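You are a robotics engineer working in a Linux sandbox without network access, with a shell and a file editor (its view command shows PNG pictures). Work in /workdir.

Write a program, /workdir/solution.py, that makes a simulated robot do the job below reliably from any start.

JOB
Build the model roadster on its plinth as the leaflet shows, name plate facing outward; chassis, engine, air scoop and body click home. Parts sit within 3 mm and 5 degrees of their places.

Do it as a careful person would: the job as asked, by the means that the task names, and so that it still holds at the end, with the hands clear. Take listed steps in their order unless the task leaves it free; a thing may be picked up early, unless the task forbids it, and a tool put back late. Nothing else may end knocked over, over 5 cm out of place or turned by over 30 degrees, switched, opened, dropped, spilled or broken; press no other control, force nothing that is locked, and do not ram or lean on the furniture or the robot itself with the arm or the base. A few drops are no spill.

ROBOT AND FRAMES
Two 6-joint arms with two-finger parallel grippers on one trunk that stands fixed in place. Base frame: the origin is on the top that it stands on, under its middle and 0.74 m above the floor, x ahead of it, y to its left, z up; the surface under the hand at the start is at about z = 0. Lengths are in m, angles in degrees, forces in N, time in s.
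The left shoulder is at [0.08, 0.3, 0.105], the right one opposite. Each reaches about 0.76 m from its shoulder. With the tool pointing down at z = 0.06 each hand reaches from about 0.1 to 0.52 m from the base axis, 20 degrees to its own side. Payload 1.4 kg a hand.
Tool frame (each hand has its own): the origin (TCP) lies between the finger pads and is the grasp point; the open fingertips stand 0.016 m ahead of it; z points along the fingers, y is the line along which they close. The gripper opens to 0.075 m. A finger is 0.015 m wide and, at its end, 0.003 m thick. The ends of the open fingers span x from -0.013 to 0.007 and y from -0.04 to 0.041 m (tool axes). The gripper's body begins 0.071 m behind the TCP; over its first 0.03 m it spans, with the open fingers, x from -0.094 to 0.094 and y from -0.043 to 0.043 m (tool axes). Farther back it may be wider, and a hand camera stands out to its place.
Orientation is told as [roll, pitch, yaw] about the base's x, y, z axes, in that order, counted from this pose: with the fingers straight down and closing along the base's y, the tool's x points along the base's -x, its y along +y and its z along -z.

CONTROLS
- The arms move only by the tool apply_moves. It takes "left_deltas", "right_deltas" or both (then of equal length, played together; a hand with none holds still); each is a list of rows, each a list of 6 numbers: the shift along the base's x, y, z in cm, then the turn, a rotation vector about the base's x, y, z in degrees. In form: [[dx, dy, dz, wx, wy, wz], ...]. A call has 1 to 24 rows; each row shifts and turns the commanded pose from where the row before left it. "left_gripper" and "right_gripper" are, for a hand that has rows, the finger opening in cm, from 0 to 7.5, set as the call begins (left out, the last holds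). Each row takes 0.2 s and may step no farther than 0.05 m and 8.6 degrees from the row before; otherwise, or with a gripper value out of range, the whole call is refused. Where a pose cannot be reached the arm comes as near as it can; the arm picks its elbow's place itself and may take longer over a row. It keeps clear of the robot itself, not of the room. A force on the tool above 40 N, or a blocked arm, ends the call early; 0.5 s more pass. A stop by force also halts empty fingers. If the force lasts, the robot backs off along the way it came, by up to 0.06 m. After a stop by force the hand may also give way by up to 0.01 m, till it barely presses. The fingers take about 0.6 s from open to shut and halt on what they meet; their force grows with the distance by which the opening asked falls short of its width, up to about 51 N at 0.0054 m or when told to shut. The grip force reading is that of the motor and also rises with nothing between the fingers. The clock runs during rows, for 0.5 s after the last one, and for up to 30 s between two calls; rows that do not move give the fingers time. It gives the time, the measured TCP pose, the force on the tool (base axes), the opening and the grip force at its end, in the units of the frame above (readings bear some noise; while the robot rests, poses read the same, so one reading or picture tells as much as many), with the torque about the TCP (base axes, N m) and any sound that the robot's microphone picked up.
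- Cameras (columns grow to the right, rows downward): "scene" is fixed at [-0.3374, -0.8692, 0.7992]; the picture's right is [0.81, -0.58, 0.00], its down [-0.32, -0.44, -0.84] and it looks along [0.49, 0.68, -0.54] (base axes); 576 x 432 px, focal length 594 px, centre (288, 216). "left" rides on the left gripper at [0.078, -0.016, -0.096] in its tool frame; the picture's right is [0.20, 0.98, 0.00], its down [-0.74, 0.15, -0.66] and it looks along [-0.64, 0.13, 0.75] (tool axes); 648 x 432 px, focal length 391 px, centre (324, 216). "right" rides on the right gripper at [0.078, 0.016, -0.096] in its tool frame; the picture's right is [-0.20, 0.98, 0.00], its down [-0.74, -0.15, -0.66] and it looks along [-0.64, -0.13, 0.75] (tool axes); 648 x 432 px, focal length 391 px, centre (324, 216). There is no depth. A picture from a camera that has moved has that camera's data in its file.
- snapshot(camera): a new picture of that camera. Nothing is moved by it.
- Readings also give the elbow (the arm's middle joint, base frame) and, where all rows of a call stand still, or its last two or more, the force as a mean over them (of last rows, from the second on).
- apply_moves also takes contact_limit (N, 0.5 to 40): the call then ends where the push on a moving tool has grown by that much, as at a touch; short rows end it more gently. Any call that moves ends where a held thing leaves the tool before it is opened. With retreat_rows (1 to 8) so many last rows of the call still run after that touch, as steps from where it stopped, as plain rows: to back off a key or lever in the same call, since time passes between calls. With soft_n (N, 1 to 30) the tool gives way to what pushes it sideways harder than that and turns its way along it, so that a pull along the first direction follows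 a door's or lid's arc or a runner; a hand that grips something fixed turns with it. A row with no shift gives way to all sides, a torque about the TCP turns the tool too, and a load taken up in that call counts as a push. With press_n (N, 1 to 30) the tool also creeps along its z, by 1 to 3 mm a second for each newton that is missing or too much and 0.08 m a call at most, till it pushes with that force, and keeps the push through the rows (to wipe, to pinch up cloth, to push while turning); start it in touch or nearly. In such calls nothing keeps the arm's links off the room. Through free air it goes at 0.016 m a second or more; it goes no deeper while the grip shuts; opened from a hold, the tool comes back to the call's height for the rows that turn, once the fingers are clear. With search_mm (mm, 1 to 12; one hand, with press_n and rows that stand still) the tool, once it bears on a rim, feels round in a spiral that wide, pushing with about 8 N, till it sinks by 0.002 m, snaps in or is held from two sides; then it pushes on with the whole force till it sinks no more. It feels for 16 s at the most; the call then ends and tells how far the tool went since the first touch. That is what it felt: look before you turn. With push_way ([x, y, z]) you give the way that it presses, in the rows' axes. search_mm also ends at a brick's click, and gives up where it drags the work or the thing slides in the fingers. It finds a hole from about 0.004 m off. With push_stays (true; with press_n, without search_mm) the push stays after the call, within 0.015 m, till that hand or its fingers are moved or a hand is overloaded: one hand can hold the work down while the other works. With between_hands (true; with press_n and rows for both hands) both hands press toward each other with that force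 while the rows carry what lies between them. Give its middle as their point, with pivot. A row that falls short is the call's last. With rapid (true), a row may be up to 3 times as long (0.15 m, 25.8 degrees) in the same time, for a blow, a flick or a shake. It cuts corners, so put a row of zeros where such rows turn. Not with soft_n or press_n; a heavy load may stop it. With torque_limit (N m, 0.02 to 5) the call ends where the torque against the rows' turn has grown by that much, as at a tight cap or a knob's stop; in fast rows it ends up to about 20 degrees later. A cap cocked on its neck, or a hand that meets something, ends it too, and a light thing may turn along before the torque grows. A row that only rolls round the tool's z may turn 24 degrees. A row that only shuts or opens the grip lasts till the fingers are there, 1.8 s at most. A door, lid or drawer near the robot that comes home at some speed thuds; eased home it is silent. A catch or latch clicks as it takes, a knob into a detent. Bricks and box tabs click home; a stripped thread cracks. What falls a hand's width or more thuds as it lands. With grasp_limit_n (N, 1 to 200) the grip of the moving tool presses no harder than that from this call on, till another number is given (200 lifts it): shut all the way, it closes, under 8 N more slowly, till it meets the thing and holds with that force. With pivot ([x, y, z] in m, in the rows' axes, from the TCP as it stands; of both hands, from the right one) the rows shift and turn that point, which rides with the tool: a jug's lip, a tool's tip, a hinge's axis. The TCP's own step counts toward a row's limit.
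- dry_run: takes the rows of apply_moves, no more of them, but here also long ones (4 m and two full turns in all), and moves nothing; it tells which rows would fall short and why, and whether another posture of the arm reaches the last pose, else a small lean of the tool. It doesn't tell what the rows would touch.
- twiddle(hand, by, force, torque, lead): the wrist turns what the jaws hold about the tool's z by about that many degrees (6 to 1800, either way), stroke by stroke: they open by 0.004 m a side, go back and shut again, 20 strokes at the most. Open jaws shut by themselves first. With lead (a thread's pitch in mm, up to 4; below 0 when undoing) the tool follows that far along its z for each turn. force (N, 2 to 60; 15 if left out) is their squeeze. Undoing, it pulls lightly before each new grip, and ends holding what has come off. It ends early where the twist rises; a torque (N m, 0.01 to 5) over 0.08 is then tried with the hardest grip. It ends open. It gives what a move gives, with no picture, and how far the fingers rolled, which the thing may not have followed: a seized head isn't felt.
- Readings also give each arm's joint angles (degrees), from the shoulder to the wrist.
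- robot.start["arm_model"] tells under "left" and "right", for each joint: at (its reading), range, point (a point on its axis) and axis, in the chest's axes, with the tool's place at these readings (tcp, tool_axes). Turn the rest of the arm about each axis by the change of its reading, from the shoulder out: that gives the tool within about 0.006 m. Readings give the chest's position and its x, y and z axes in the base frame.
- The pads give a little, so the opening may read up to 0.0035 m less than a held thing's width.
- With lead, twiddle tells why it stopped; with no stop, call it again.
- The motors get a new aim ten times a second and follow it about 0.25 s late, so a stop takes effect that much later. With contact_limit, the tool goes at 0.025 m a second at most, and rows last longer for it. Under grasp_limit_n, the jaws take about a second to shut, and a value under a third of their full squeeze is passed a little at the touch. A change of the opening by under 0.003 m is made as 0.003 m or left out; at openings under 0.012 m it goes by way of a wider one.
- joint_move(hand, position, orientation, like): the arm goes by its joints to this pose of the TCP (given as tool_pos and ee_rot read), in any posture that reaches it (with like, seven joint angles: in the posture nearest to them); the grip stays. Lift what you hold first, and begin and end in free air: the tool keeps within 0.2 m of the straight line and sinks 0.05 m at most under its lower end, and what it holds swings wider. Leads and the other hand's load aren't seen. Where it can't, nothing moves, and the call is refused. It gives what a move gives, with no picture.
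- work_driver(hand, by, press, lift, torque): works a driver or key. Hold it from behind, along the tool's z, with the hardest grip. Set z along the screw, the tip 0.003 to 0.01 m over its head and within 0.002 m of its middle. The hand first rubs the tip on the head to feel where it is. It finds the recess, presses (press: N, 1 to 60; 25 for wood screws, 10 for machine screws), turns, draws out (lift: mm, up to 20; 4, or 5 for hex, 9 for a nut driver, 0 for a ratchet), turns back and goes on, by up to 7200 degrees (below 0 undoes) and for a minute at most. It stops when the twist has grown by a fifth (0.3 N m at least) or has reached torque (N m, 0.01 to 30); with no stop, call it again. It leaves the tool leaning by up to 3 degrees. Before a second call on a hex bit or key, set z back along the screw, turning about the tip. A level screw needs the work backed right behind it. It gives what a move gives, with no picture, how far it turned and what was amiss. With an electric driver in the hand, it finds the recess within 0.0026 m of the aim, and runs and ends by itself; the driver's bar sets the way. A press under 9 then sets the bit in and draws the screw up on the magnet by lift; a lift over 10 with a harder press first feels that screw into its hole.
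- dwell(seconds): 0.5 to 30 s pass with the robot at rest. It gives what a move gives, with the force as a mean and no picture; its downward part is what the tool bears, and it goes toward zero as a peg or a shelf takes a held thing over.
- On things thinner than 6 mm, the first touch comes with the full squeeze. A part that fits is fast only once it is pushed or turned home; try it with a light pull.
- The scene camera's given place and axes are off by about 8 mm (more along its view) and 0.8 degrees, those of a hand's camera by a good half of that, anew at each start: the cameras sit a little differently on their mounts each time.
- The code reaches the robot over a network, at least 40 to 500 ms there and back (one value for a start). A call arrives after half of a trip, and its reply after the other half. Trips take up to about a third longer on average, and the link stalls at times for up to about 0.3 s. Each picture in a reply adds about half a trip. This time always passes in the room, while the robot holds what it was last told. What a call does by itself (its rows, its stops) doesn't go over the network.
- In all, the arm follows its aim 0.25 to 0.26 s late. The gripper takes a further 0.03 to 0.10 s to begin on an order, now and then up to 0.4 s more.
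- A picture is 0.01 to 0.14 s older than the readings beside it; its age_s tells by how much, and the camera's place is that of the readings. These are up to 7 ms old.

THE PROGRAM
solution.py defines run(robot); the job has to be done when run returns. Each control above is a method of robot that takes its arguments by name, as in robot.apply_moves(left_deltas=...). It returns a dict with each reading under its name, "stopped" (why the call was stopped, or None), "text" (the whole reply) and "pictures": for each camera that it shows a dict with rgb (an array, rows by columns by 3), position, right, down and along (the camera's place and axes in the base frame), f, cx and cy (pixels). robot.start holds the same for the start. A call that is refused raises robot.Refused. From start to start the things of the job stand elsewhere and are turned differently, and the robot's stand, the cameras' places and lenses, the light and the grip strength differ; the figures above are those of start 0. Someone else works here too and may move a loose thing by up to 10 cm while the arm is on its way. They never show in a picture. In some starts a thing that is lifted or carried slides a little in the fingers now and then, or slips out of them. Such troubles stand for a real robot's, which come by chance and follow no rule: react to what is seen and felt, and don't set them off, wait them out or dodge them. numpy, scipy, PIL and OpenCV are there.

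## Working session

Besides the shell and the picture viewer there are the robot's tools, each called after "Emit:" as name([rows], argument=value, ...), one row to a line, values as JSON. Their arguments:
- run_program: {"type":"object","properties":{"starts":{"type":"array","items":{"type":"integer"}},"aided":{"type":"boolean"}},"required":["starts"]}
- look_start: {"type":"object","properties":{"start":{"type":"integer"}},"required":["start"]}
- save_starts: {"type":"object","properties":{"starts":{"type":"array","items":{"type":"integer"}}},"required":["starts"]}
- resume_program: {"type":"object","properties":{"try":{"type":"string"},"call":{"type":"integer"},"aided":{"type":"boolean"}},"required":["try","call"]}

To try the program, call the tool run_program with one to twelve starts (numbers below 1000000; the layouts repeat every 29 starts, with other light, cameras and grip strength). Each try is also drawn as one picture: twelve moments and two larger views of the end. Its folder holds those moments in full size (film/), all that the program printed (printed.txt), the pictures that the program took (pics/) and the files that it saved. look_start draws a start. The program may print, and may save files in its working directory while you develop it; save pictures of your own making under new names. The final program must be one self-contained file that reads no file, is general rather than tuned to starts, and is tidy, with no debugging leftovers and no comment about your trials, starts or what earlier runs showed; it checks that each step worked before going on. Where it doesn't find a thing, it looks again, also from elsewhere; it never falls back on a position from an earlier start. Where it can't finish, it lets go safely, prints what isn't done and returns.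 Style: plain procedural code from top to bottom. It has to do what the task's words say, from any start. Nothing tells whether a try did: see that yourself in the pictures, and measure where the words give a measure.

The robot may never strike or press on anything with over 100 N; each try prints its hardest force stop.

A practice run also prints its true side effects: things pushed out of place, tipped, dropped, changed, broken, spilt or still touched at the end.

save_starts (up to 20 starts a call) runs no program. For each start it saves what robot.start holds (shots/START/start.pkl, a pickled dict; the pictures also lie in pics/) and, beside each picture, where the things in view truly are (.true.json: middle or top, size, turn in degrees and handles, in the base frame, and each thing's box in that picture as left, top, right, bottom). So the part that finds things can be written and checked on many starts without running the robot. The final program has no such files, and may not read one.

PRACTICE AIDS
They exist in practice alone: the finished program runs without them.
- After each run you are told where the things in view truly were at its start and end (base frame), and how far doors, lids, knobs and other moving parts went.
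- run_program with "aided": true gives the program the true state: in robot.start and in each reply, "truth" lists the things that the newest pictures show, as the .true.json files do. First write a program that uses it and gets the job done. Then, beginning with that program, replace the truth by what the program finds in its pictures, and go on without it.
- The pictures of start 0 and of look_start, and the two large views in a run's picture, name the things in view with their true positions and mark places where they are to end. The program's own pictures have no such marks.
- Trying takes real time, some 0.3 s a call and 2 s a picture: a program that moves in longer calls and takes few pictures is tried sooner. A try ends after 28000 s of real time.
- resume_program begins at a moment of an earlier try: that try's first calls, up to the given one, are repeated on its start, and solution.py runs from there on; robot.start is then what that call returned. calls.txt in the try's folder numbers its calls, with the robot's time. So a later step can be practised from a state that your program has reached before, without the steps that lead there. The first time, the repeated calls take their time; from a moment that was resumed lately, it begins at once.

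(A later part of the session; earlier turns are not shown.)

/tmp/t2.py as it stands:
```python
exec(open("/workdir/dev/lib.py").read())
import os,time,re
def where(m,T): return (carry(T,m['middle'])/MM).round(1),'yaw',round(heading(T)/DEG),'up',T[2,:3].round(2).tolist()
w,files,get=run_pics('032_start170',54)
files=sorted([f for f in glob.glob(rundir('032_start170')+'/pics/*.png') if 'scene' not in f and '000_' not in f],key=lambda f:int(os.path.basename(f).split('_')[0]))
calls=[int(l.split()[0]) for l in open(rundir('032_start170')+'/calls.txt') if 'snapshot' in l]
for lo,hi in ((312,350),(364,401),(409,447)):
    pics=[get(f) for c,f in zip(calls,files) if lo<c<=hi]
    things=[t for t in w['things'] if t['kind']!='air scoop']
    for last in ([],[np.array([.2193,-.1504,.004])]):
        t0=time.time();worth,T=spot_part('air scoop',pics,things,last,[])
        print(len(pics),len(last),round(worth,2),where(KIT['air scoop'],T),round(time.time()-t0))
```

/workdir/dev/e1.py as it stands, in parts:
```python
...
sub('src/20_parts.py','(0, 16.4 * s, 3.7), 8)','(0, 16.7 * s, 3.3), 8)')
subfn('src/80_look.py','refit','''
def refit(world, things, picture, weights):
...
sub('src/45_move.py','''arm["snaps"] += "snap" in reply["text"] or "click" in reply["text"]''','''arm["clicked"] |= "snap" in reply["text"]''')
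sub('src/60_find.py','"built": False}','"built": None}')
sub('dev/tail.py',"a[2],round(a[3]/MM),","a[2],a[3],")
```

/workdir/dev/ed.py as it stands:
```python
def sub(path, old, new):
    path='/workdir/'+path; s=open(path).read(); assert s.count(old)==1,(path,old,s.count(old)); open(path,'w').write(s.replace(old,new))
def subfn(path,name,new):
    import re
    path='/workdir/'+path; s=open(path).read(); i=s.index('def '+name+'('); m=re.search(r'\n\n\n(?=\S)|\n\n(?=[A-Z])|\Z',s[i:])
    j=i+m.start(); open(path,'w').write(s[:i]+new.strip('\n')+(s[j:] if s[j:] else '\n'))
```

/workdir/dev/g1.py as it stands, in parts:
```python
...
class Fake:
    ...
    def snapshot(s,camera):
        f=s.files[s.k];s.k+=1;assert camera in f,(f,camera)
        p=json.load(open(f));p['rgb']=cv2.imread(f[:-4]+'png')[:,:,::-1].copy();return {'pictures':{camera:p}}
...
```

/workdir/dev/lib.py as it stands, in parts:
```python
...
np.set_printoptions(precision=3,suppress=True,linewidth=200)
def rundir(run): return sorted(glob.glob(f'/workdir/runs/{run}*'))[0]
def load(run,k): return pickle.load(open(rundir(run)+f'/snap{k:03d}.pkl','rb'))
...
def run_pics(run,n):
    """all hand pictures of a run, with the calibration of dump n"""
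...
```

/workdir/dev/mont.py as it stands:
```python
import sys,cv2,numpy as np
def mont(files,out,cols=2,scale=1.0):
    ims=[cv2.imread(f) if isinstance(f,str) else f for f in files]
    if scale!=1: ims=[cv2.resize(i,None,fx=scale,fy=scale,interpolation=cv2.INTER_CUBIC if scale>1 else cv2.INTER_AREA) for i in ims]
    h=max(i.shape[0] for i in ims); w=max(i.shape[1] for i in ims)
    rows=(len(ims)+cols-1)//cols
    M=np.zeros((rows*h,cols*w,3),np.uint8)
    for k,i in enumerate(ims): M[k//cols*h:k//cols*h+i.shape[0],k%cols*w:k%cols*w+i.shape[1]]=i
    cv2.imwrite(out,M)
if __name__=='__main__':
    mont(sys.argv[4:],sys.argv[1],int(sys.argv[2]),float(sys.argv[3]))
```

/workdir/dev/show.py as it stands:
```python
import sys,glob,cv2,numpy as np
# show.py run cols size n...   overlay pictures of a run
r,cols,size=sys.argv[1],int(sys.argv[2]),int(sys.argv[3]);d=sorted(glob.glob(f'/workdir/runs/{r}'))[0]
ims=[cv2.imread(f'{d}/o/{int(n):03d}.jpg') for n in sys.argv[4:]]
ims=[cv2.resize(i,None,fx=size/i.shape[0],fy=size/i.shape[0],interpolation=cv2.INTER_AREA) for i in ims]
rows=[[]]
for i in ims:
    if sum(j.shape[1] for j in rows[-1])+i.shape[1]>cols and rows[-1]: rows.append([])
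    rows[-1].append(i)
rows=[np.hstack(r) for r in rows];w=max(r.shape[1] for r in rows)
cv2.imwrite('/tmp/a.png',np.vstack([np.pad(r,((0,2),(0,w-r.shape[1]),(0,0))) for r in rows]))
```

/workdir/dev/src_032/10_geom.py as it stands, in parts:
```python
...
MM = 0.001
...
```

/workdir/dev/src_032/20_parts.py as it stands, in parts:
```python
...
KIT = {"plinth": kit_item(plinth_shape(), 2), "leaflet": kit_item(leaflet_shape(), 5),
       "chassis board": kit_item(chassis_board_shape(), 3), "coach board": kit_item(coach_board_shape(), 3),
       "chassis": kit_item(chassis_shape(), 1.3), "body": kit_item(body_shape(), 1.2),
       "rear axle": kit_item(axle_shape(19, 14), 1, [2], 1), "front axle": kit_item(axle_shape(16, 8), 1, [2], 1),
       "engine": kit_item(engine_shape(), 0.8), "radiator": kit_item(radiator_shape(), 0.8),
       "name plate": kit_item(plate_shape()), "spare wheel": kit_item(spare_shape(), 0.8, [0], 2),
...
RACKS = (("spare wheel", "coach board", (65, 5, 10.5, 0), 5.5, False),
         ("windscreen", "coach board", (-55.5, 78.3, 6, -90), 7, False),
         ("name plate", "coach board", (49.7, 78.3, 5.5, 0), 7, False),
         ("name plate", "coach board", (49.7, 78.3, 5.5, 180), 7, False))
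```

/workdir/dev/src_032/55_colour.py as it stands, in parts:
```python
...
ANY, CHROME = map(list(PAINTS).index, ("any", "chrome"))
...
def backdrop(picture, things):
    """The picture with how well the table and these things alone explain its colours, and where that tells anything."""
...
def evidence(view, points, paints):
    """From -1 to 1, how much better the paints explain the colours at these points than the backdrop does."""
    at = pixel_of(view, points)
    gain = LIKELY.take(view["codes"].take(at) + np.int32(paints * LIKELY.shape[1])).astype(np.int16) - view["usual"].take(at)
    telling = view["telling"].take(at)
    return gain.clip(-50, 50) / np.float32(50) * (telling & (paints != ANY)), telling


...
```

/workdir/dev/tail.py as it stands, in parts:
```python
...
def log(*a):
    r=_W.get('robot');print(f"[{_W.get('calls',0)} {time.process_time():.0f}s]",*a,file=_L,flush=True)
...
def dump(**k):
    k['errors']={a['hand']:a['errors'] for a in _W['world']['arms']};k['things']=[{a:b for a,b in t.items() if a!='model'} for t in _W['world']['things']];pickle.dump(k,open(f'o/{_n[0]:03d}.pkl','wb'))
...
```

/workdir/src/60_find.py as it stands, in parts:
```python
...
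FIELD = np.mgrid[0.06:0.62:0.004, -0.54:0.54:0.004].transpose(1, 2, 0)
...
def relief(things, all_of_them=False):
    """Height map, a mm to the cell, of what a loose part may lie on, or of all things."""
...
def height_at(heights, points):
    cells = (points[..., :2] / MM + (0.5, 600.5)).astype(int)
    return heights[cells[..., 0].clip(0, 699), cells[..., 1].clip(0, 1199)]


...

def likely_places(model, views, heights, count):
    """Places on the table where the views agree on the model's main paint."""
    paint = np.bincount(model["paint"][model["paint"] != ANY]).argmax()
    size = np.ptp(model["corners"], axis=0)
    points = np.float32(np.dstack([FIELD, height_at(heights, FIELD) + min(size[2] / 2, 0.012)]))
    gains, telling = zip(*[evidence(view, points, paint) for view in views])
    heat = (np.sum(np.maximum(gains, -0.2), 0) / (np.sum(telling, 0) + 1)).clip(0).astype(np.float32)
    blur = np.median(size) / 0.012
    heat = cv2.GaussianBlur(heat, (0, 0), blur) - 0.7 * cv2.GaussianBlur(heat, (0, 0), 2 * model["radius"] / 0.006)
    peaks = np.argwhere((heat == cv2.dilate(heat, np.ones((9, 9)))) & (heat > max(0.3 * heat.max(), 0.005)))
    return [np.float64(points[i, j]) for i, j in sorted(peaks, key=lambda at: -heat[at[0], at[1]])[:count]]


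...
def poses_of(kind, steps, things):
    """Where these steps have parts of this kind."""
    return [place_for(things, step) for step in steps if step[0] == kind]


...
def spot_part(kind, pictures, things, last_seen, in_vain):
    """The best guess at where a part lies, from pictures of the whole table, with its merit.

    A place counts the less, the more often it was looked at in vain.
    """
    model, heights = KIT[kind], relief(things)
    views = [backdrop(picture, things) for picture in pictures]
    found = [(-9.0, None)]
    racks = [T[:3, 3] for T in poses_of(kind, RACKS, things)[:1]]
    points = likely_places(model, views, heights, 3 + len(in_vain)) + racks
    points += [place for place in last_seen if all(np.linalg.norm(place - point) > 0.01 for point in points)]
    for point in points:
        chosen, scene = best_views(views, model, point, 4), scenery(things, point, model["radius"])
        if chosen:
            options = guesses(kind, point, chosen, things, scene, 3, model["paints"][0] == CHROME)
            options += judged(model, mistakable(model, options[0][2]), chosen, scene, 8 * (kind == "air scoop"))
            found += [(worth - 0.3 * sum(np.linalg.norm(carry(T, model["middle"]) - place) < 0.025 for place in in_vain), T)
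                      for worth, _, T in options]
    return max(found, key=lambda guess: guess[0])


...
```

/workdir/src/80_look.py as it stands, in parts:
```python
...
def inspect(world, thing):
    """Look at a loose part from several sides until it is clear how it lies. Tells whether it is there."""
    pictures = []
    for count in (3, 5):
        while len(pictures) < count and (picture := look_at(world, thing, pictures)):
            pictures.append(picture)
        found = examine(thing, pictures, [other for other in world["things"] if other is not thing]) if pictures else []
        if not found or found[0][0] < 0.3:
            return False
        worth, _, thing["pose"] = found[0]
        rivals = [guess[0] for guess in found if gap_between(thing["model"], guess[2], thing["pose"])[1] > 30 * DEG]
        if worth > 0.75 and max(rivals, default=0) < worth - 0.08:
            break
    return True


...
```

```bash
cd /workdir/dev && cat > /tmp/t4.py <<'EOF'
exec(open("/workdir/dev/lib.py").read())
import os,time,re
out={}
def heat_of(w,pics):
    model=KIT['air scoop']
    things=[t for t in w['things'] if t['kind']!='air scoop']
    views=[backdrop(p,things) for p in pics];heights=relief(things)
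    points = np.float32(np.dstack([FIELD, height_at(heights, FIELD) + 0.0069]))
    gains, telling = zip(*[evidence(view, points, CHROME) for view in views])
    return np.array(gains,np.float16),np.array(telling),height_at(heights,FIELD)
for rd in sorted(glob.glob('/workdir/runs/029*')+glob.glob('/workdir/runs/03*'))+['/workdir/runs/025_start17','/workdir/runs/025_start25','/workdir/runs/027_start48']:
    run=os.path.basename(rd);L=open(rd+'/log.txt').read().split('\n')
    if not os.path.exists(f"/workdir/shots/{rd.split('start')[-1]}/start.pkl"): continue
    files=sorted([f for f in glob.glob(rd+'/pics/*.png') if 'scene' not in f and '000_' not in f],key=lambda f:int(os.path.basename(f).split('_')[0]))
    calls=[int(l.split()[0]) for l in open(rd+'/calls.txt') if 'snapshot' in l]
    sv=[i for i,l in enumerate(L) if '] survey' in l]
    for i in sv:
        c=int(L[i][1:].split()[0])
        if any('DONE air' in l for l in L[:i]): continue
        nxt=[l for l in L[i:] if '#' in l][0];n=int(re.search(r'#(\d+)',nxt).group(1))
        good=[l for l in L[i:] if 'inspect air' in l and float(re.search(r'\] \[\((-?[\d.]+)',l).group(1))>0.65]
        if not good: continue
        xy=[float(v) for v in re.search(r'#\d+ \[(.*?)\]',good[0]).group(1).split()]
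        try:
            w,_,get=run_pics(run+'/..//'+run if 0 else run,n)
        except Exception as e: print(run,e);continue
        pics=[get(f) for k,f in zip(calls,files) if k<=c][-16:] if 0 else [get(f) for f in [f for k,f in zip(calls,files) if k<=c][-16:]]
        out[run,c]=(heat_of(w,pics),xy)
pickle.dump(out,open('/tmp/heat.pkl','wb'));print(len(out))
EOF
sed -i "s#def rundir(run): return sorted(glob.glob(f'/workdir/runs/{run}\*'))\[0\]#def rundir(run): return sorted(glob.glob(f'/workdir/runs/{run}*'))[0]#" lib.py; time python /tmp/t4.py; python show.py 032_start150 1500 260 44 45 46 47
```

```text
61
real	1m5.246s
user	1m5.678s
sys	0m2.430s
```

View /tmp/a.png

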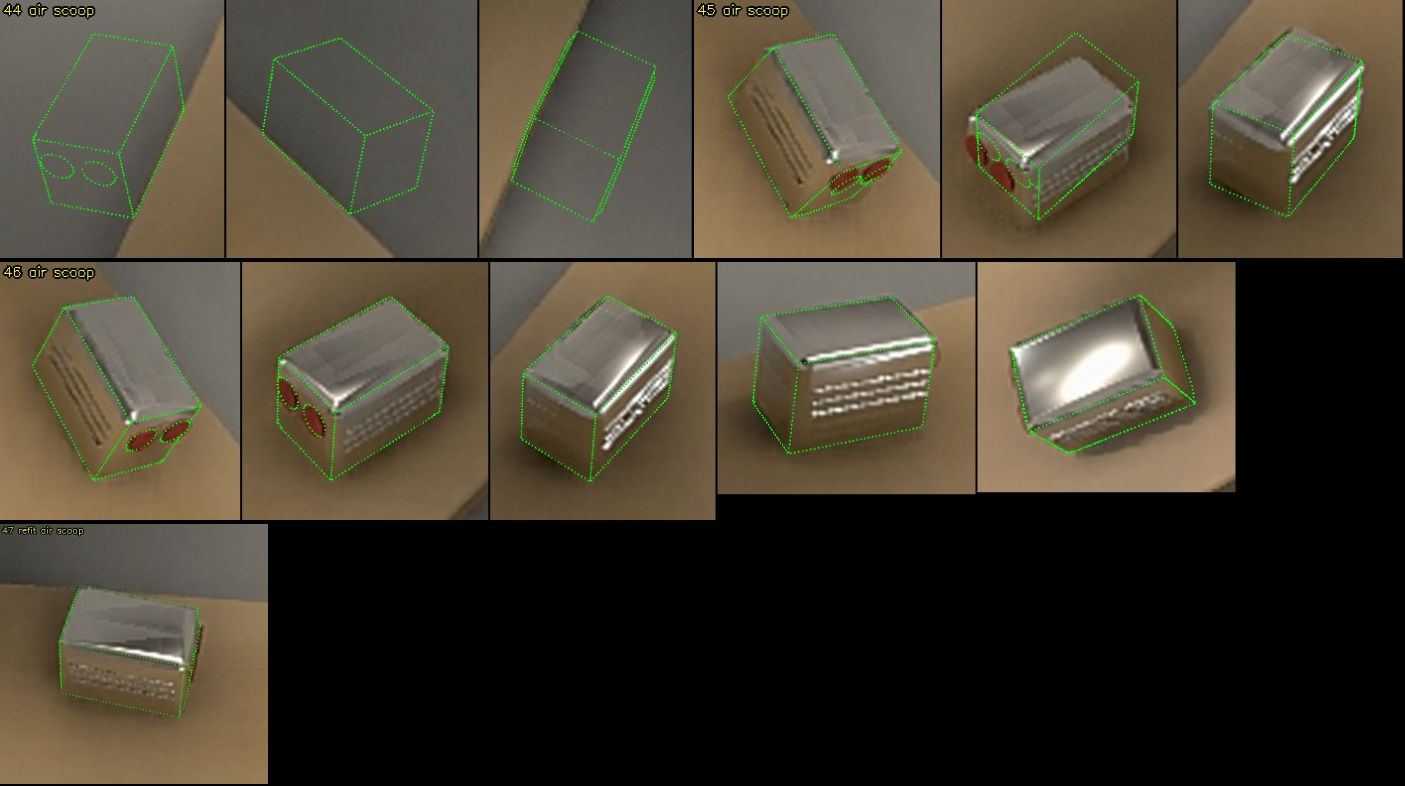

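```bash
cd /workdir/dev && cat > /tmp/t5.py <<'EOF'
exec(open("/workdir/dev/lib.py").read())
D=pickle.load(open('/tmp/heat.pkl','rb'));model=KIT['air scoop'];size=np.ptp(model['corners'],axis=0);blur=np.median(size)/0.012
G=lambda h,s:cv2.GaussianBlur(h,(0,0),s)
def base(g,t): return (np.sum(np.maximum(g.astype(np.float32),-0.2),0)/(t.sum(0)+1)).clip(0).astype(np.float32)
def dog(h): return G(h,blur)-0.7*G(h,2*model['radius']/0.006)
def old(g,t): return dog(base(g,t))
def opened(g,t): return dog(cv2.morphologyEx(base(g,t),cv2.MORPH_OPEN,np.ones((2,2))))
def median(g,t): return dog(cv2.medianBlur(base(g,t),3))
def median5(g,t): return dog(cv2.medianBlur(base(g,t),5))
def hess(g,t):
    h=G(base(g,t),1.5);xx,yy,xy=(cv2.Sobel(h,-1,*o) for o in((2,0),(0,2),(1,1)))
    return -(xx+yy)/2-np.hypot((xx-yy)/2,xy)
def unclipped(g,t):
    h=(np.sum(np.maximum(g.astype(np.float32),-0.2),0)/(t.sum(0)+1)).astype(np.float32)
    return dog(G(h,1).clip(0))
def unclipped2(g,t):
    h=(np.sum(g.astype(np.float32),0)/(t.sum(0)+1)).astype(np.float32)
    return dog(G(h,1).clip(0))
def unclipped3(g,t):
    h=(np.sum(np.maximum(g.astype(np.float32),-0.2),0)/(t.sum(0)+1)).astype(np.float32)
    return dog(cv2.medianBlur(h,3).clip(0))
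fs=[old,opened,median,median5,hess,unclipped,unclipped2]
print([f.__name__ for f in fs])
for k,((g,t,hh),xy) in D.items():
    r=[]
    for f in fs:
        heat=f(g,t);peaks=np.argwhere((heat==cv2.dilate(heat,np.ones((9,9))))&(heat>0.001));peaks=sorted(peaks,key=lambda at:-heat[at[0],at[1]])
        ds=[np.linalg.norm(FIELD[i,j]/MM-xy[:2]) for i,j in peaks];ok=[i for i,d in enumerate(ds) if d<14]
        r.append(f"{ok[0]:2d}({heat[tuple(peaks[ok[0]])]/heat.max():.2f})" if ok else ' -      ')
    if any(not x.startswith(' 0') for x in r): print(f'{k[0]:13s}',k[1],*r,xy)
EOF
python /tmp/t5.py
```

```text
['old', 'opened', 'median', 'median5', 'hess', 'unclipped', 'unclipped2']
029_start104  40  -        0(1.00)  0(1.00)  0(1.00)  1(0.83)  -        0(1.00) [413.0, 298.0, 8.0]
029_start105  40  0(1.00)  0(1.00)  0(1.00)  1(0.90)  2(0.73)  0(1.00)  0(1.00) [253.0, 380.0, 8.0]
029_start87   40  -        -        -        -        -        -        -       [424.0, 341.0, 14.0]
029_start91   246  0(1.00)  0(1.00)  0(1.00)  0(1.00)  0(1.00)  0(1.00)  1(0.89) [462.0, 356.0, 14.0]
031_start121  40  0(1.00)  0(1.00)  0(1.00)  0(1.00)  0(1.00)  0(1.00)  2(0.48) [411.0, 344.0, 14.0]
031_start128  40  2(0.90)  0(1.00)  -        0(1.00)  1(0.50)  0(1.00)  0(1.00) [453.0, 251.0, 8.0]
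031_start133  40  1(0.93)  1(0.96)  0(1.00)  1(1.00)  0(1.00)  1(0.95)  0(1.00) [414.0, 299.0, 7.0]
031_start134  40  0(1.00)  0(1.00)  0(1.00)  1(0.94)  1(0.91)  0(1.00)  0(1.00) [254.0, 380.0, 5.0]
031_start134  317  0(1.00)  1(0.85)  1(0.97)  1(0.90)  0(1.00)  0(1.00)  0(1.00) [254.0, 380.0, 5.0]
031_start134  404  0(1.00)  0(1.00)  0(1.00)  1(0.96)  1(0.98)  0(1.00)  0(1.00) [254.0, 380.0, 5.0]
031_start134  491  1(0.99)  0(1.00)  1(0.98)  2(0.76)  0(1.00)  1(0.99)  0(1.00) [254.0, 380.0, 5.0]
031_start134  539  0(1.00)  0(1.00)  0(1.00)  0(1.00)  1(0.75)  0(1.00)  0(1.00) [253.0, 380.0, 6.0]
031_start138  40  1(0.97)  0(1.00)  0(1.00)  0(1.00)  1(0.94)  0(1.00)  0(1.00) [439.0, 235.0, 13.0]
032_start124  40  0(1.00)  0(1.00)  0(1.00)  0(1.00)  0(1.00)  0(1.00)  1(1.00) [431.0, 428.0, 15.0]
032_start163  40  0(1.00)  0(1.00)  0(1.00)  0(1.00)  1(0.95)  0(1.00)  0(1.00) [253.0, 381.0, 8.0]
032_start170  350 16(0.58) 17(0.18) 15(0.31) 10(0.25)  6(0.61) 10(0.58)  2(0.89) [217.0, -148.0, 6.0]
032_start170  401 15(0.46) 18(0.27) 11(0.41)  7(0.34) 11(0.59)  8(0.51)  3(0.82) [217.0, -148.0, 6.0]
032_start170  447 16(0.42)  -       20(0.38) 10(0.20)  5(0.75) 15(0.42)  5(0.60) [217.0, -148.0, 6.0]
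032_start170  492 17(0.41)  -       14(0.35) 12(0.22)  7(0.47) 14(0.43)  0(1.00) [217.0, -148.0, 6.0]
032_start170  537 25(0.42) 23(0.20) 21(0.27) 12(0.14)  4(0.67) 21(0.41)  4(0.56) [217.0, -148.0, 6.0]
032_start170  585  6(0.55)  4(0.56)  5(0.57)  8(0.44)  1(1.00)  5(0.52)  2(0.61) [217.0, -148.0, 6.0]
025_start17   40  0(1.00)  0(1.00)  0(1.00)  0(1.00)  3(0.88)  0(1.00)  0(1.00) [406.0, 299.0, 7.0]
027_start48   40  -        -        -        -        -        -        -       [346.0, -1.0, 9.0]
027_start48   277  2(0.57)  3(0.45)  4(0.48)  5(0.49)  0(1.00)  2(0.55)  1(0.90) [346.0, -1.0, 9.0]
```

```bash
cd /workdir/dev && cat > /tmp/e.py <<'EOF'
from ed import *
subfn('src/60_find.py','likely_places','''def likely_places(model, views, heights, count, strict=False):
    """Places on the table where the views agree on the model's main paint. Unless strict, it may be hidden in some."""
    paint = np.bincount(model["paint"][model["paint"] != ANY]).argmax()
    size = np.ptp(model["corners"], axis=0)
    points = np.float32(np.dstack([FIELD, height_at(heights, FIELD) + min(size[2] / 2, 0.012)]))
    gains, telling = zip(*[evidence(view, points, paint) for view in views])
    heat = (np.sum(np.maximum(gains, -1 if strict else -0.2), 0) / (np.sum(telling, 0) + 1)).astype(np.float32)
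    heat, blur = (cv2.GaussianBlur(heat, (0, 0), 1) if strict else heat).clip(0), np.median(size) / 0.012
    heat = cv2.GaussianBlur(heat, (0, 0), blur) - 0.7 * cv2.GaussianBlur(heat, (0, 0), 2 * model["radius"] / 0.006)
    peaks = np.argwhere((heat == cv2.dilate(heat, np.ones((9, 9)))) & (heat > max(0.3 * heat.max(), 0.005)))
    return [np.float64(points[i, j]) for i, j in sorted(peaks, key=lambda at: -heat[at[0], at[1]])[:count]]
''')
sub('src/60_find.py','''    racks = [T[:3, 3] for T in poses_of(kind, RACKS, things)[:1]]
    points = likely_places(model, views, heights, 3 + len(in_vain)) + racks
    points += [place for place in last_seen if all(np.linalg.norm(place - point) > 0.01 for point in points)]
    for point in points:
''','''    count = 3 + len(in_vain)
    points = likely_places(model, views, heights, count) + [T[:3, 3] for T in poses_of(kind, RACKS, things)[:1]]
    for place in last_seen + (likely_places(model, views, heights, count, True) if kind == "air scoop" else []):
        if all(np.linalg.norm(place - point) > 0.01 for point in points):
            points.append(place)
    for point in points:
''')
sub('src/80_look.py','''    for count in (3, 5):
''','''    for count, least in ((3, 0.3), (5, 0.4)):
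''')
sub('src/80_look.py','found[0][0] < 0.3:','found[0][0] < least:')
EOF
PYTHONPATH=. python /tmp/e.py; sed -i 's/for last in (\[\],\[np.array(\[.2193,-.1504,.004\])\]):/for last in ([],):/' /tmp/t2.py; python /tmp/t2.py; cd ..; for s in 167 122 124; do echo $s; grep -E "check|DONE (seat|body)|OFF|PLAN seat" runs/032_start$s/log.txt | cut -c1-150; done
```

```text
16 0 0.75 (array([ 217.3, -148.2,    7.4]), 'yaw', 34, 'up', [-0.0, 0.0, -1.0]) 12
16 0 1.18 (array([ 506.6, -237.7,   13.4]), 'yaw', -13, 'up', [-0.79, -0.11, 0.6]) 13
16 0 1.07 (array([ 216.8, -147.3,    7.7]), 'yaw', 32, 'up', [-0.0, -1.0, 0.0]) 11
167
[76 53s]   check #9 [0.68, 0.69, 0.49, 0.68, 0.68, 0.69] [ 1.   0.5 -0.6 -0.1 -0.6  0.2]
[109 62s]   check #18 [0.67, 0.67, 0.67, 0.66, 0.67, 0.68] [ 0.  -0.3 -0.6 -0.  -0.   0.6]
[226 93s]   check #41 [0.66, 0.35, 0.58, 0.63, 0.64, 0.46] [-0.  -0.   0.1 -2.  -0.3  1. ]
[325 132s] PLAN seat left final width 7 tilt 15 14
[363 141s]   check #73 [0.64, 0.53, 0.55, 0.63, 0.63, 0.44] [-0.9  0.6  0.6 -0.6 -1.2 -0.8]
[363 141s] DONE seat
[371 154s] PLAN seat right ('lay-by', (array([161., 100.,  16.]), 'yaw', -173, 'up', [0.0, 0.0, 1.0])) width 7 tilt 37 52
[404 162s] PLAN seat left final width 7 tilt 14 14
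[462 177s]   check #94 [0.55, 0.53, 0.57, 0.55, 0.54, 0.4] [-0.9  0.8  1.1 -0.8 -1.4  0.5]
[466 179s]   check #96 [0.61, 0.52, 0.52, 0.58, 0.62, 0.54] [-0.2  0.6  0.1 -1.4 -0.5  0.1]
[466 179s] DONE seat
[468 181s]   check #98 [0.74, 0.6, 0.54, 0.53, 0.57, 0.74] [-0.  -0.4  0.3 -0.   0.3  0.6]
[470 183s]   check #100 [0.75, 0.57, 0.75, 0.55, 0.74, 0.75] [-0.  -0.1  0.3  1.1 -0.7 -1.7]
[472 184s]   check #102 [0.76, 0.51, 0.61, 0.76, 0.75, 0.62] [-0.4 -0.5  0.9  0.5 -0.2  1.6]
[528 201s] DONE body
[598 243s]   check #126 [0.81, 0.34, 0.78, 0.78, 0.79, 0.81] [ 0.   0.4 -1.9  0.8 -0.6  0. ]
[600 245s]   check #128 [0.72, 0.4, 0.72, 0.72, 0.71, 0.72] [ 0.2 -0.4 -0.3 -0.5 -0.4  0. ]
[656 269s]   check #141 [0.79, 0.47, 0.78, 0.75, 0.57, 0.48] [-0.2  0.4 -0.6 -0.2  0.4  0.1]
[703 294s]   check #154 [0.81, 0.77, 0.61, 0.5, 0.77, 0.8] [-0.2 -0.5  0.4  0.4  0.2  0.2]
[706 296s]   check #156 [0.8, 0.56, 0.63, 0.71, 0.55, 0.77] [-0.2 -0.4  0.2 -0.6  0.5  1. ]
[708 298s]   check #158 [0.8, 0.67, 0.6, 0.52, 0.72, 0.8] [ 0.1 -0.3  0.7  0.6 -0.8  0.7]
[711 300s]   check #160 [0.8, 0.48, 0.79, 0.8, 0.8, 0.8] [ 0.9 -0.6 -1.  -1.2 -1.   0. ]
[713 302s]   check #162 [0.69, 0.54, 0.56, 0.7, 0.57, 0.42] [-0.   0.3  0.7  0.1 -0.6 -0. ]
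[715 304s]   check #164 [0.64, 0.6, 0.63, 0.64, 0.44, 0.4] [-0.4  0.3  0.6 -0.4  0.5  2.4]
[717 305s]   check #166 [0.66, 0.42, 0.64, 0.64, 0.66, 0.46] [-0.7 -0.2  0.  -1.2  0.8  0.6]
122
[78 53s]   check #9 [0.81, 0.75, 0.65, 0.54, 0.75, 0.75] [-0.7  0.6 -0.8 -0.4 -0.1 -0.1]
[112 58s]   check #18 [0.74, 0.7, 0.71, 0.58, 0.71, 0.72] [ 2.3  0.5 -1.9 -1.  -0.3 -0.3]
[116 60s]   check #20 [0.63, 0.58, 0.56, 0.46, 0.58, 0.58] [ 0.8  1.5  0.3  0.3  0.1 -0. ]
[236 90s]   check #43 [0.68, 0.46, 0.49, 0.5, 0.66, 0.54] [ 0.5  0.2 -0.7  0.2 -1.  -0.5]
[392 120s] PLAN seat right final width 20 tilt 15 14
[423 129s]   check #83 [0.63, 0.43, 0.47, 0.62, 0.6, 0.52] [ 0.8 -0.1  0.3  1.1 -1.8  0.5]
[423 129s] DONE seat
[431 135s] PLAN seat right final width 7 tilt 22 22
[468 143s]   check #96 [0.71, 0.53, 0.53, 0.71, 0.64, 0.46] [-0.5 -1.9  1.3  2.6  1.5  1.4]
[471 145s]   check #98 [0.65, 0.53, 0.59, 0.65, 0.62, 0.48] [-0.4 -0.8 -0.   0.4  0.2  2.2]
[471 145s] DONE seat
[473 147s]   check #100 [0.72, 0.45, 0.7, 0.56, 0.69, 0.4] [ 0.3 -0.7 -1.1  0.   0.4 -0.2]
[475 149s]   check #102 [0.71, 0.56, 0.7, 0.58, 0.54, 0.5] [-0.1  0.1  0.3 -1.   0.6 -4.9]
[478 151s]   check #104 [0.72, 0.62, 0.72, 0.7, 0.66, 0.57] [ 0.2 -0.1 -0.1 -0.1  0.3 -3.7]
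[480 153s]   check #106 [0.64, 0.58, 0.65, 0.63, 0.64, 0.46] [-0.4 -0.8  0.6  0.3  0.   1.4]
[508 165s]   check #112 [0.72, 0.38, 0.49, 0.44, 0.69, 0.54] [ 0.9  0.4 -1.6 -1.1 -0.4 -0.9]
[512 168s]   check #114 [0.69, 0.45, 0.61, 0.52, 0.68, 0.69] [ 0.1 -0.3 -0.4 -1.2 -0.7 -1. ]
[514 170s]   check #116 [0.81, 0.61, 0.81, 0.8, 0.81, 0.68] [ 0.3  0.9  1.2 -1.6  0.  -2.1]
[517 173s]   check #118 [0.77, 0.6, 0.76, 0.76, 0.76, 0.76] [ 0.3 -0.  -0.  -0.3 -0.2 -2.2]
[519 175s]   check #120 [0.65, 0.58, 0.65, 0.64, 0.65, 0.64] [-0.4 -0.6  0.5  0.1  0.   1.6]
[564 189s] DONE body
[597 202s]   check #140 [0.85, 0.81, 0.83, 0.83, 0.82, 0.84] [-0.1  0.3 -1.7  0.1  0.4 -0. ]
[647 230s]   check #153 [0.77, 0.57, 0.75, 0.73, 0.49, 0.47] [-0.1  0.2 -0.3  0.5 -0.3  0.3]
[696 252s]   check #166 [0.71, 0.71, 0.66, 0.45, 0.71, 0.71] [-0.  -0.6  1.2 -0.8 -0.4  0.3]
[699 254s]   check #168 [0.72, 0.39, 0.42, 0.5, 0.71, 0.59] [ 1.8  0.3 -1.5  0.5 -2.2 -0.1]
[702 256s]   check #170 [0.71, 0.44, 0.69, 0.61, 0.71, 0.58] [ 0.1  0.1 -0.3  1.1 -1.6  1.3]
[705 258s]   check #172 [0.81, 0.52, 0.51, 0.8, 0.81, 0.8] [ 0.2  0.4  0.5  1.4 -0.2 -0.3]
[707 261s]   check #174 [0.82, 0.5, 0.81, 0.81, 0.82, 0.82] [ 0.5  0.9 -0.9  1.1 -0.3  0. ]
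[709 263s]   check #176 [0.73, 0.64, 0.72, 0.74, 0.72, 0.44] [-0.5 -0.3  0.4  0.6  0.7 -1.1]
[711 265s]   check #178 [0.74, 0.73, 0.74, 0.73, 0.73, 0.48] [-0.4  0.   0.   0.4 -0.1  1.5]
[713 267s]   check #180 [0.69, 0.52, 0.65, 0.67, 0.68, 0.55] [ 1.5  0.9 -0.6  1.3 -3.7  0.5]
[716 269s]   check #182 [0.7, 0.53, 0.68, 0.69, 0.61, 0.53] [ 0.3  0.  -0.5  0.6 -1.1  0.2]
124
[79 57s]   check #9 [0.48, 0.54, 0.51, 0.52, 0.53, 0.54] [ 0.2 -1.7  0.2 -1.9 -0.1 -0.7]
[113 63s]   check #18 [0.69, 0.69, 0.54, 0.56, 0.68, 0.68] [-0.2 -0.7 -1.2 -0.6 -0.  -0. ]
[264 113s]   check #45 [0.68, 0.47, 0.65, 0.58, 0.53, 0.68] [-0.4 -0.3  0.2 -0.   0.1 -0.3]
[335 146s] PLAN seat right ('lay-by', (array([ 185., -164.,   16.]), 'yaw', -140, 'up', [0.0, 0.0, 1.0])) width 7 tilt 0 0
[360 156s] PLAN seat right ('lay-by', (array([290., -35.,  16.]), 'yaw', -139, 'up', [0.0, 0.0, 1.0])) width 7 tilt 0 0
[390 161s] PLAN seat left final width 7 tilt 14 14
[423 167s]   check #78 [0.61, 0.53, 0.58, 0.62, 0.53, 0.61] [ 0.   0.   0.7 -3.3 -0.1 -0.9]
[426 169s]   check #80 [0.68, 0.43, 0.68, 0.68, 0.68, 0.68] [-0.3 -0.2  0.1 -1.9  1.  -1.8]
[426 169s] DONE seat
[435 172s] PLAN seat left final width 7 tilt 22 22
[479 187s]   check #97 [0.65, 0.54, 0.57, 0.65, 0.53, 0.46] [ 0.8  1.2  1.5 -2.6 -1.1  1.9]
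[482 189s]   check #99 [0.65, 0.57, 0.54, 0.65, 0.66, 0.61] [ 0.4  0.3  0.  -1.  -0.5 -0.7]
[482 189s] DONE seat
[484 191s]   check #101 [0.77, 0.62, 0.76, 0.62, 0.63, 0.72] [ 0.7 -0.4 -0.2 -0.5 -0.6 -1.4]
[486 193s]   check #103 [0.75, 0.57, 0.75, 0.74, 0.75, 0.75] [-0.3 -0.2  0.5  0.8 -0.9 -3.3]
[489 195s]   check #105 [0.74, 0.47, 0.73, 0.72, 0.74, 0.72] [-0.2 -0.1  0.2 -0.6 -0.4 -4.9]
[493 197s]   check #107 [0.73, 0.44, 0.73, 0.73, 0.73, 0.73] [-0.1 -0.1  0.1 -0.5 -0.5 -4.6]
[493 197s] OFF seat
[495 199s]   check #109 [0.63, 0.53, 0.62, 0.63, 0.49, 0.46] [ 0.1  1.  -0.5 -0.1 -0.7 -2.2]
[504 207s] PLAN seat left final width 7 tilt 15 14
[541 215s]   check #122 [0.71, 0.47, 0.6, 0.69, 0.53, 0.69] [-0.3 -1.2 -1.2 -1.9  1.1 -2.5]
[544 217s]   check #124 [0.73, 0.5, 0.73, 0.73, 0.72, 0.73] [-0.1  0.   0.  -1.   0.3 -1.8]
[544 217s] DONE seat
[546 218s]   check #126 [0.75, 0.54, 0.74, 0.65, 0.6, 0.74] [ 0.8 -0.7 -0.1 -0.5 -1.1 -1.6]
[548 220s]   check #128 [0.78, 0.53, 0.78, 0.78, 0.78, 0.78] [-0.4 -0.2  0.6  0.3 -0.3 -1.2]
[550 221s]   check #130 [0.85, 0.84, 0.84, 0.85, 0.84, 0.84] [-0.   0.1  0.1  0.5  0.  -1.7]
[577 234s]   check #136 [0.81, 0.59, 0.81, 0.62, 0.67, 0.76] [ 0.6 -0.3 -0.6  0.3  0.   0.3]
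[579 235s]   check #138 [0.84, 0.66, 0.83, 0.61, 0.69, 0.83] [-0.2 -0.   0.1  0.3  0.4  0.1]
[581 237s]   check #140 [0.81, 0.65, 0.61, 0.76, 0.65, 0.81] [-0.8 -0.3  0.8  0.1  0.3 -0.7]
[640 250s] DONE body
[676 283s]   check #160 [0.89, 0.53, 0.63, 0.66, 0.7, 0.67] [ 0.9  0.6  0.1 -0.1 -0.3 -0. ]
[725 308s]   check #173 [0.82, 0.72, 0.78, 0.79, 0.53, 0.56] [ 0.6 -0.2 -0.  -0.  -1.1 -0.1]
[772 333s]   check #186 [0.78, 0.69, 0.43, 0.43, 0.74, 0.75] [ 0.1 -0.2  0.9 -0.2 -0.1 -0.1]
[775 336s]   check #188 [0.82, 0.56, 0.82, 0.66, 0.67, 0.8] [ 0.6 -0.2 -0.8 -0.1  0.5  0.1]
[778 338s]   check #190 [0.71, 0.53, 0.44, 0.48, 0.7, 0.71] [-0.  -0.4  0.7 -1.2 -0.3 -0.1]
[780 340s]   check #192 [0.84, 0.44, 0.82, 0.83, 0.84, 0.83] [ 1.3 -0.8 -1.7 -1.2 -0.7  0. ]
[784 343s]   check #194 [0.78, 0.45, 0.78, 0.78, 0.78, 0.78] [-0.5  0.4  0.4  0.2  0.1 -0. ]
[786 346s]   check #196 [0.79, 0.69, 0.78, 0.81, 0.54, 0.52] [ 0.2 -0.9  0.7 -0.3 -0.2 -2.9]
[790 349s]   check #198 [0.82, 0.57, 0.67, 0.82, 0.5, 0.82] [-0.5  0.1  0.7 -0.5  0.7 -0.9]
[792 351s]   check #200 [0.62, 0.51, 0.61, 0.61, 0.53, 0.6] [ 1.9  0.3 -0.5 -0.  -4.1  0.5]
[796 354s]   check #202 [0.64, 0.44, 0.63, 0.65, 0.52, 0.55] [ 0.7 -0.3  0.1 -1.2 -0.9  0.1]
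```

```bash
cd /workdir && awk '/PLAN seat left final/{f=1} /DONE seat/{if(f){print; exit}} f' runs/032_start124/log.txt | cut -c1-170; sed -n 405,424p runs/032_start124/calls.txt | cut -c1-200; cat dev/x_play.py | head -50; cat src/45_move.py
```

```text
[390 161s] PLAN seat left final width 7 tilt 14 14
[392 162s]   refit seat #67 0.72 [-0.3 -1.4 -0.  -0.1 -0.2  0.3]
[397 162s]   gripped 5.9 of 7.0 [-0.2 -0.   0.7 -0.1 -0.1 -0.1]
[400 162s]   load #68 0.82 [-0.2 -0.1 -0.1  0.1 -1.   0.2]
[403 162s]   load #69 0.86 [ 0.  -0.  -0.  -0.  -0.1  0.1]
[403 163s]   refit plinth #70 0.58 [-0.5  1.4  0.2  0.3  0.2 -0.3]
[407 163s]   load #71 0.77 [ 0.2  0.1 -0.1  0.2  0.1 -0.1]
[407 164s]   refit plinth #72 0.59 [-0.  -0.7 -0.1 -0.2  0.   0.1]
[410 164s]   load #73 0.75 [ 0.9  0.1 -0.1  0.3 -2.1  0. ]
[410 165s]   refit plinth #74 0.57 [ 1.   0.8  0.1 -0.  -0.  -0. ]
[412 165s]   load #75 0.74 [-0.2  0.  -0.1  0.2  0.8  0.1]
[412 166s]   refit plinth #76 0.57 [-0.6 -0.5 -0.7  0.1 -0.  -0.1]
[414 166s]   hover [ 0.   0.1  8.1  0.1 -0.1 -0.1]
[416 166s]   down 3 0 [ 0.1 -0.5 -0.3 -0.1  0.1 -0.1] 5.9
[417 166s]   down 6 0 [ 0.1 -0.5 -0.8 -0.   0.2 -0.1] 5.9
[418 166s]   down 1 0 [ 0.3 -0.7 -0.3 -0.1  0.1 -0.1] 5.9
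[423 167s]   refit plinth #77 0.59 [ 0.4  0.5  0.4  0.1 -0.   0.2]
[423 167s]   check #78 [0.61, 0.53, 0.58, 0.62, 0.53, 0.61] [ 0.   0.   0.7 -3.3 -0.1 -0.9]
[426 168s]   refit plinth #79 0.65 [ 1.3 -2.6  0.  -0.3 -0.2 -0.4]
[426 169s]   check #80 [0.68, 0.43, 0.68, 0.68, 0.68, 0.68] [-0.3 -0.2  0.1 -1.9  1.  -1.8]
[426 169s] DONE seat
405 832.6 s apply_moves
406 834.4 s apply_moves
407 834.8 s snapshot
408 837.0 s apply_moves
409 838.8 s apply_moves
410 839.1 s snapshot
411 841.0 s apply_moves
412 841.4 s snapshot
413 843.5 s apply_moves
414 844.5 s apply_moves
415 846.3 s apply_moves
416 847.7 s apply_moves
417 849.1 s apply_moves
418 850.5 s apply_moves
419 851.5 s apply_moves
420 853.5 s apply_moves
421 855.1 s apply_moves
422 856.5 s apply_moves
423 856.8 s snapshot
424 862.9 s apply_moves

def run(robot):
    arm=new_arm(robot,'left');D=[]
    q0=angles_for(arm,pose(spin(2,-20*DEG)@DOWNWARD,(.38,.2,.11)))
    drive(arm,[q0]*3)
    for j in range(6):
        e=np.eye(6)[j]*DEG;sc=1 if j<3 else 1.6
        drive(arm,[q0-e,q0,q0+e*sc*.7,q0+e*sc*.7])
        for v in [.7,.2,.05,-.1,-.25,-.4,-.55,-.7,-.2,-.05,.1,.25,.4,.55,.7]:
            drive(arm,[q0+e*v*sc]*2);p=snap(arm)
            D.append(dict(j=j,aim=arm['aim'],angles=p['angles'],g=cv2.imencode('.png',cv2.cvtColor(p['rgb'],cv2.COLOR_RGB2GRAY))[1],f=p['f'],centre=p['centre'],mount=arm['mount']))
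    pickle.dump((D,p['free']),open('play.pkl','wb'))


# ---------------------------------------------------------------- moving

PLAY = np.radians([0.13, 0, 0, 0, 0.1, 0.1])
LAG = np.radians([0.15, 0.32, 0.2, 0.21, 0.18, 0.19]) + PLAY

# An arm's errors: the shift and turn of its foot, each joint's offset, each joint's sag per N m, the shift and turn of its tool.
USUAL_ERRORS = np.r_[0, 0, 0, np.radians([0, -0.9, 0]), np.zeros(6), np.radians([0, 0.03, 0.03, 0.27, 0.27, 0]),
                     -0.9 * MM, 0, -1.5 * MM, 0, 0, 0]


def read_pose(reply, hand):
    R = Rotation.from_euler("xyz", reply[hand + "_ee_rot"], degrees=True).as_matrix()
    return pose(R @ DOWNWARD, reply[hand + "_tool_pos"])


def camera_pose(shot):
    return pose(Rotation.from_matrix(np.c_[shot["right"], shot["down"], shot["along"]]).as_matrix(), shot["position"])


def new_arm(robot, hand):
    tool = read_pose(robot.start, hand)
    angles = solve(SIDES[hand], tool)
    mount = inv(tool) @ camera_pose(robot.start["pictures"][hand])
    return {"robot": robot, "hand": hand, "side": SIDES[hand], "angles": angles, "aim": angles, "bias": np.zeros(6),
            "errors": USUAL_ERRORS, "read_mount": mount, "mount": mount, "opening": robot.start[hand + "_opening"],
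            "load": None, "failures": [], "clicked": False}


def mirrored(arm, degrees):
    """Joint angles given for the left arm, for either arm."""
    return np.radians(degrees) * np.array([arm["side"], 1, 1, 1, arm["side"], arm["side"]])


def tool_now(arm):
    return tool_at(arm, arm["angles"])


def follow_motors(arm, tool):
    """Take in a reading of the tool's pose; a joint with play moves only once its motor has crossed that."""
    motors = solve(arm["side"], tool)
    arm["angles"] = arm["angles"].clip(motors - PLAY, motors + PLAY)


def stops_along(arm, path):
    """Joint angles, a row apart, that take the commanded pose through these."""
    stops, pace = [arm["aim"]], 0.7 if arm["load"] else 1
    for goal in path:
        fine = links(arm["side"], np.linspace(stops[-1], goal, 9))[:, 6]
        count = 8 * max(max(d / 0.04, a / (7.5 * DEG)) for d, a in map(apart, fine, fine[1:])) / pace
        stops += list(np.linspace(stops[-1], goal, int(count) + 2)[1:])
    return np.array(stops)


def drive(arm, path, opening=None):
    """Command the arm through joint angles, listening for a snap or a pop. Tells whether it ran to their end."""
    hand, stops = arm["hand"], stops_along(arm, path)
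    grip = {} if opening is None else {hand + "_gripper": float(np.clip(opening * 100, 0, 7.5))}
    for some in (stops[first:first + 25] for first in range(0, len(stops) - 1, 24)):
        poses = links(arm["side"], some)[:, 6]
        rows = {hand + "_deltas": [(between(A, B) / np.repeat([0.01, DEG], 3)).tolist() for A, B in zip(poses, poses[1:])]}
        if own_room(arm, some, 0.075).min() < 0.03 and "short" in arm["robot"].dry_run(**rows)["text"]:
            arm["failures"].append((path[-1], 4))
            return False
        try:
            reply = arm["robot"].apply_moves(**rows, **grip)
        except arm["robot"].Refused:
            return False
        follow_motors(arm, read_pose(reply, hand))
        arm["aim"], arm["opening"] = some[-1], reply[hand + "_opening"]
        snapped, popped = reply["text"].rfind("snap"), reply["text"].rfind("pop")
        arm["clicked"] = arm["clicked"] if snapped == popped else snapped > popped
        if "leant" in reply["text"]:
            arm["failures"].append((arm["angles"], 4))
        if reply["stopped"] or "short" in reply["text"]:
            arm["aim"], arm["bias"] = arm["angles"], np.zeros(6)
            return False
    return True


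def set_fingers(arm, opening):
    return drive(arm, [arm["aim"]] * 5, opening)


def lag_between(begin, end):
    """By how much the joints trail their command after a move."""
    return LAG * np.tanh((end - begin) / (0.12 * DEG))


def learn_bias(arm, begin):
    """Learn from a move through free air by how much the joints stand off their command, their lag aside."""
    miss = arm["aim"] - arm["angles"] - lag_between(begin, arm["angles"]) - arm["bias"]
    arm["bias"] = arm["bias"] + 0.25 * miss.clip(-0.6 * DEG, 0.6 * DEG)


def glide(arm, goal, step=0.004):
    """Move the tool straight to a pose, allowing for the lag of the joints."""
    begin = tool_now(arm)
    move = between(begin, goal)
    count = int(max(np.linalg.norm(move[:3]), 0.15 * np.linalg.norm(move[3:])) / step) + 1
    path = angles_for(arm, np.array([nudged(begin, move * k / count) for k in range(1, count + 1)]))
    return leeway(path).min() > 0 and drive(arm, list(path + lag_between(arm["angles"], path[-1]) + arm["bias"]))


def settle(arm, goal, within=MM, tries=3):
    """Bring the tool to a pose in free air, as nearly as friction lets it. Tells whether it came near."""
    for k in range(tries + 1):
        miss, begin = between(tool_now(arm), goal), arm["angles"]
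        if k == tries or np.linalg.norm(miss[:3] * (1, 1, 0.6)) < within and np.linalg.norm(miss[3:]) < DEG:
            return np.linalg.norm(miss[:3]) < 0.005
        if not glide(arm, goal):
            return False
        learn_bias(arm, begin)


def push(arm, stances, force, point):
    """Wind the joints up from each of these tool poses in turn, so that the tool presses down at a point with this force.

    The arm is stiffest along a slant, so a shift away from the last pose would ease or add to the force; that is made up for.
    """
    angles = angles_for(arm, np.array(stances))
    if not np.isfinite(angles).all():
        return False
    J = jacobian(arm, angles[-1], point)[:3]
    eased = 0.7 * (angles - angles[-1]) @ J.T @ np.linalg.inv(J / STIFFNESS @ J.T)[2]
    aims = (angles + arm["bias"] - np.outer(force + eased, J[2] / STIFFNESS)).clip(LOWEST + DEG, HIGHEST - DEG)
    return drive(arm, [(arm["aim"] + aims[0]) / 2, *aims, aims[-1]])


def holding(arm):
    """Whether the fingers stand as far apart as the part that they took."""
    return abs(arm["opening"] - arm["width"] + 0.0015) < 0.0035 and arm["opening"] > 0.001
```

```bash
cd /workdir && cat > solution.py <<'EOF'
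import numpy as np
def show(robot,tag):
    r=robot.snapshot(camera='left')
    T={}
    for t in r['truth']:
        if t['name'] in('bucket seat','model chassis','model plinth'): print(tag,{k:v for k,v in t.items() if k not in('box',)})
def run(robot):
    show(robot,'begin')
    for a in (-3,-3,-3,-3,6,6,3,3,3,3,-12):
        r=robot.apply_moves(left_deltas=[[0,0,0,0,0,a/2]]*2+[[0]*6],pivot=[0,0,0])
        print(a,r['left_ee_rot'],r['left_moment'],r['left_opening'])
        show(robot,'  ')
EOF
```

```text
(no output)
```

Emit:
resume_program(try="032_start124", call=418, aided=true)

```text
start 124: the program ran to its end; ended at 871 s after 23 calls; force stops 0; side effects: seat is still touched; picture: runs/036_start124/film.png
truly, at the start (base frame, m): model plinth middle [0.39, 0.079, 0.019], turned -176.0 degrees; thin-tyred axle middle [0.386, 0.404, 0.022], turned 0.0 degrees; fat-tyred axle middle [0.409, 0.245, 0.023], turned 175.0 degrees; model radiator middle [0.496, 0.191, 0.015], turned 156.0 degrees; bucket seat middle [0.396, -0.192, 0.022], turned -39.0 degrees; spare wheel middle [0.377, -0.266, 0.015], turned -85.0 degrees; model windscreen middle [0.44, -0.14, 0.02], turned -175.0 degrees; name plate middle [0.449, -0.245, 0.019], turned -85.0 degrees; model chassis middle [0.263, 0.329, 0.018], turned -36.0 degrees; model engine middle [0.496, 0.402, 0.015], turned -88.0 degrees; air scoop middle [0.431, 0.427, 0.014], turned 28.0 degrees; roadster body middle [0.296, -0.283, 0.023], turned 84.0 degrees; chassis parts board middle [0.38, 0.34, 0.005], turned -90.0 degrees; coach parts board middle [0.367, -0.201, 0.008], turned -85.0 degrees; roadster leaflet middle [0.62, 0.07, 0.133], turned -90.0 degrees; flannel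 middle [0.326, 0.6, 0.016], its own corners [[0.442, 0.65, 0.001], [0.378, 0.567, 0.001], [0.248, 0.531, 0.001], [0.252, 0.681, 0.001]], 33% lying open
truly, at the end (base frame, m): model plinth middle [0.39, 0.079, 0.019], turned -176.0 degrees; thin-tyred axle middle [0.324, 0.067, 0.03], turned 4.0 degrees; fat-tyred axle middle [0.448, 0.073, 0.033], turned -177.0 degrees; model radiator middle [0.309, 0.066, 0.057], turned -176.0 degrees; bucket seat middle [0.181, -0.164, 0.016], turned -139.0 degrees; bucket seat middle [0.42, 0.062, 0.063], turned -176.0 degrees; spare wheel middle [0.377, -0.266, 0.015], turned -85.0 degrees; model windscreen middle [0.44, -0.14, 0.02], turned -175.0 degrees; name plate middle [0.449, -0.245, 0.019], turned -85.0 degrees; model chassis middle [0.386, 0.072, 0.041], turned -176.0 degrees; model engine middle [0.339, 0.069, 0.053], turned -176.0 degrees; air scoop middle [0.34, 0.069, 0.067], turned -176.0 degrees; roadster body middle [0.296, -0.283, 0.023], turned 84.0 degrees; roadster leaflet middle [0.62, 0.07, 0.133], turned -90.0 degrees; orange t-shirt middle [0.115, -0.666, 0.026], its own corners (two of the hem, then the upper outer ends) [[0.026, -0.619, 0.002], [0.143, -0.737, 0.002], [0.162, -0.715, 0.016], [0.093, -0.592, 0.001]], the middle of its top edge [0.223, -0.73, 0.008], 20% lying open; coach parts board middle [0.367, -0.201, 0.008], turned -85.0 degrees
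, 0.05, 0.025], 'yaw': -176.0, 'tilt': 0, 'foot_top_z': [0.028, 0.053]}
3 [0.7, -12.4, -84.8] [0.0, 0.04, -0.02] 0.0059
   {'name': 'model plinth', 'centre': [0.39, 0.079, 0.019], 'size': [0.23, 0.135, 0.038], 'yaw': -176.0, 'tilt': 0, 'foot_top_z': [0.0, 0.038]}
   {'name': 'bucket seat', 'centre': [0.42, 0.062, 0.064], 'size': [0.027, 0.02, 0.032], 'yaw': -173.0, 'tilt': 3, 'foot_top_z': [0.047, 0.08]}
   {'name': 'model chassis', 'centre': [0.386, 0.072, 0.041], 'size': [0.176, 0.05, 0.025], 'yaw': -176.0, 'tilt': 0, 'foot_top_z': [0.028, 0.053]}
3 [0.7, -12.4, -82.5] [-0.03, 0.1, -0.1] 0.0059
   {'name': 'model plinth', 'centre': [0.39, 0.079, 0.019], 'size': [0.23, 0.135, 0.038], 'yaw': -176.0, 'tilt': 0, 'foot_top_z': [0.0, 0.038]}
   {'name': 'bucket seat', 'centre': [0.42, 0.062, 0.064], 'size': [0.027, 0.02, 0.032], 'yaw': -171.0, 'tilt': 3, 'foot_top_z': [0.047, 0.08]}
   {'name': 'model chassis', 'centre': [0.386, 0.072, 0.041], 'size': [0.176, 0.05, 0.025], 'yaw': -176.0, 'tilt': 0, 'foot_top_z': [0.028, 0.053]}
3 [0.8, -12.4, -80.1] [0.01, 0.03, -0.28] 0.0059
   {'name': 'model plinth', 'centre': [0.39, 0.079, 0.019], 'size': [0.23, 0.135, 0.038], 'yaw': -176.0, 'tilt': 0, 'foot_top_z': [0.0, 0.038]}
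   {'name': 'bucket seat', 'centre': [0.42, 0.062, 0.064], 'size': [0.027, 0.02, 0.032], 'yaw': -169.0, 'tilt': 3, 'foot_top_z': [0.047, 0.08]}
   {'name': 'model chassis', 'centre': [0.386, 0.072, 0.041], 'size': [0.176, 0.05, 0.025], 'yaw': -176.0, 'tilt': 0, 'foot_top_z': [0.028, 0.053]}
3 [0.8, -12.3, -78.2] [-0.05, 0.05, -0.45] 0.0059
   {'name': 'model plinth', 'centre': [0.39, 0.079, 0.019], 'size': [0.23, 0.135, 0.038], 'yaw': -176.0, 'tilt': 0, 'foot_top_z': [0.0, 0.038]}
   {'name': 'bucket seat', 'centre': [0.42, 0.062, 0.064], 'size': [0.027, 0.02, 0.032], 'yaw': -167.0, 'tilt': 3, 'foot_top_z': [0.047, 0.08]}
   {'name': 'model chassis', 'centre': [0.386, 0.072, 0.041], 'size': [0.176, 0.05, 0.025], 'yaw': -176.0, 'tilt': 0, 'foot_top_z': [0.028, 0.053]}
-12 [0.8, -12.9, -87.1] [-0.04, -0.03, -0.02] 0.0059
   {'name': 'model plinth', 'centre': [0.39, 0.079, 0.019], 'size': [0.23, 0.135, 0.038], 'yaw': -176.0, 'tilt': 0, 'foot_top_z': [0.0, 0.038]}
   {'name': 'bucket seat', 'centre': [0.42, 0.062, 0.063], 'size': [0.027, 0.02, 0.032], 'yaw': -176.0, 'tilt': 2, 'foot_top_z': [0.047, 0.08]}
   {'name': 'model chassis', 'centre': [0.386, 0.072, 0.041], 'size': [0.176, 0.05, 0.025], 'yaw': -176.0, 'tilt': 0, 'foot_top_z': [0.028, 0.053]}
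```

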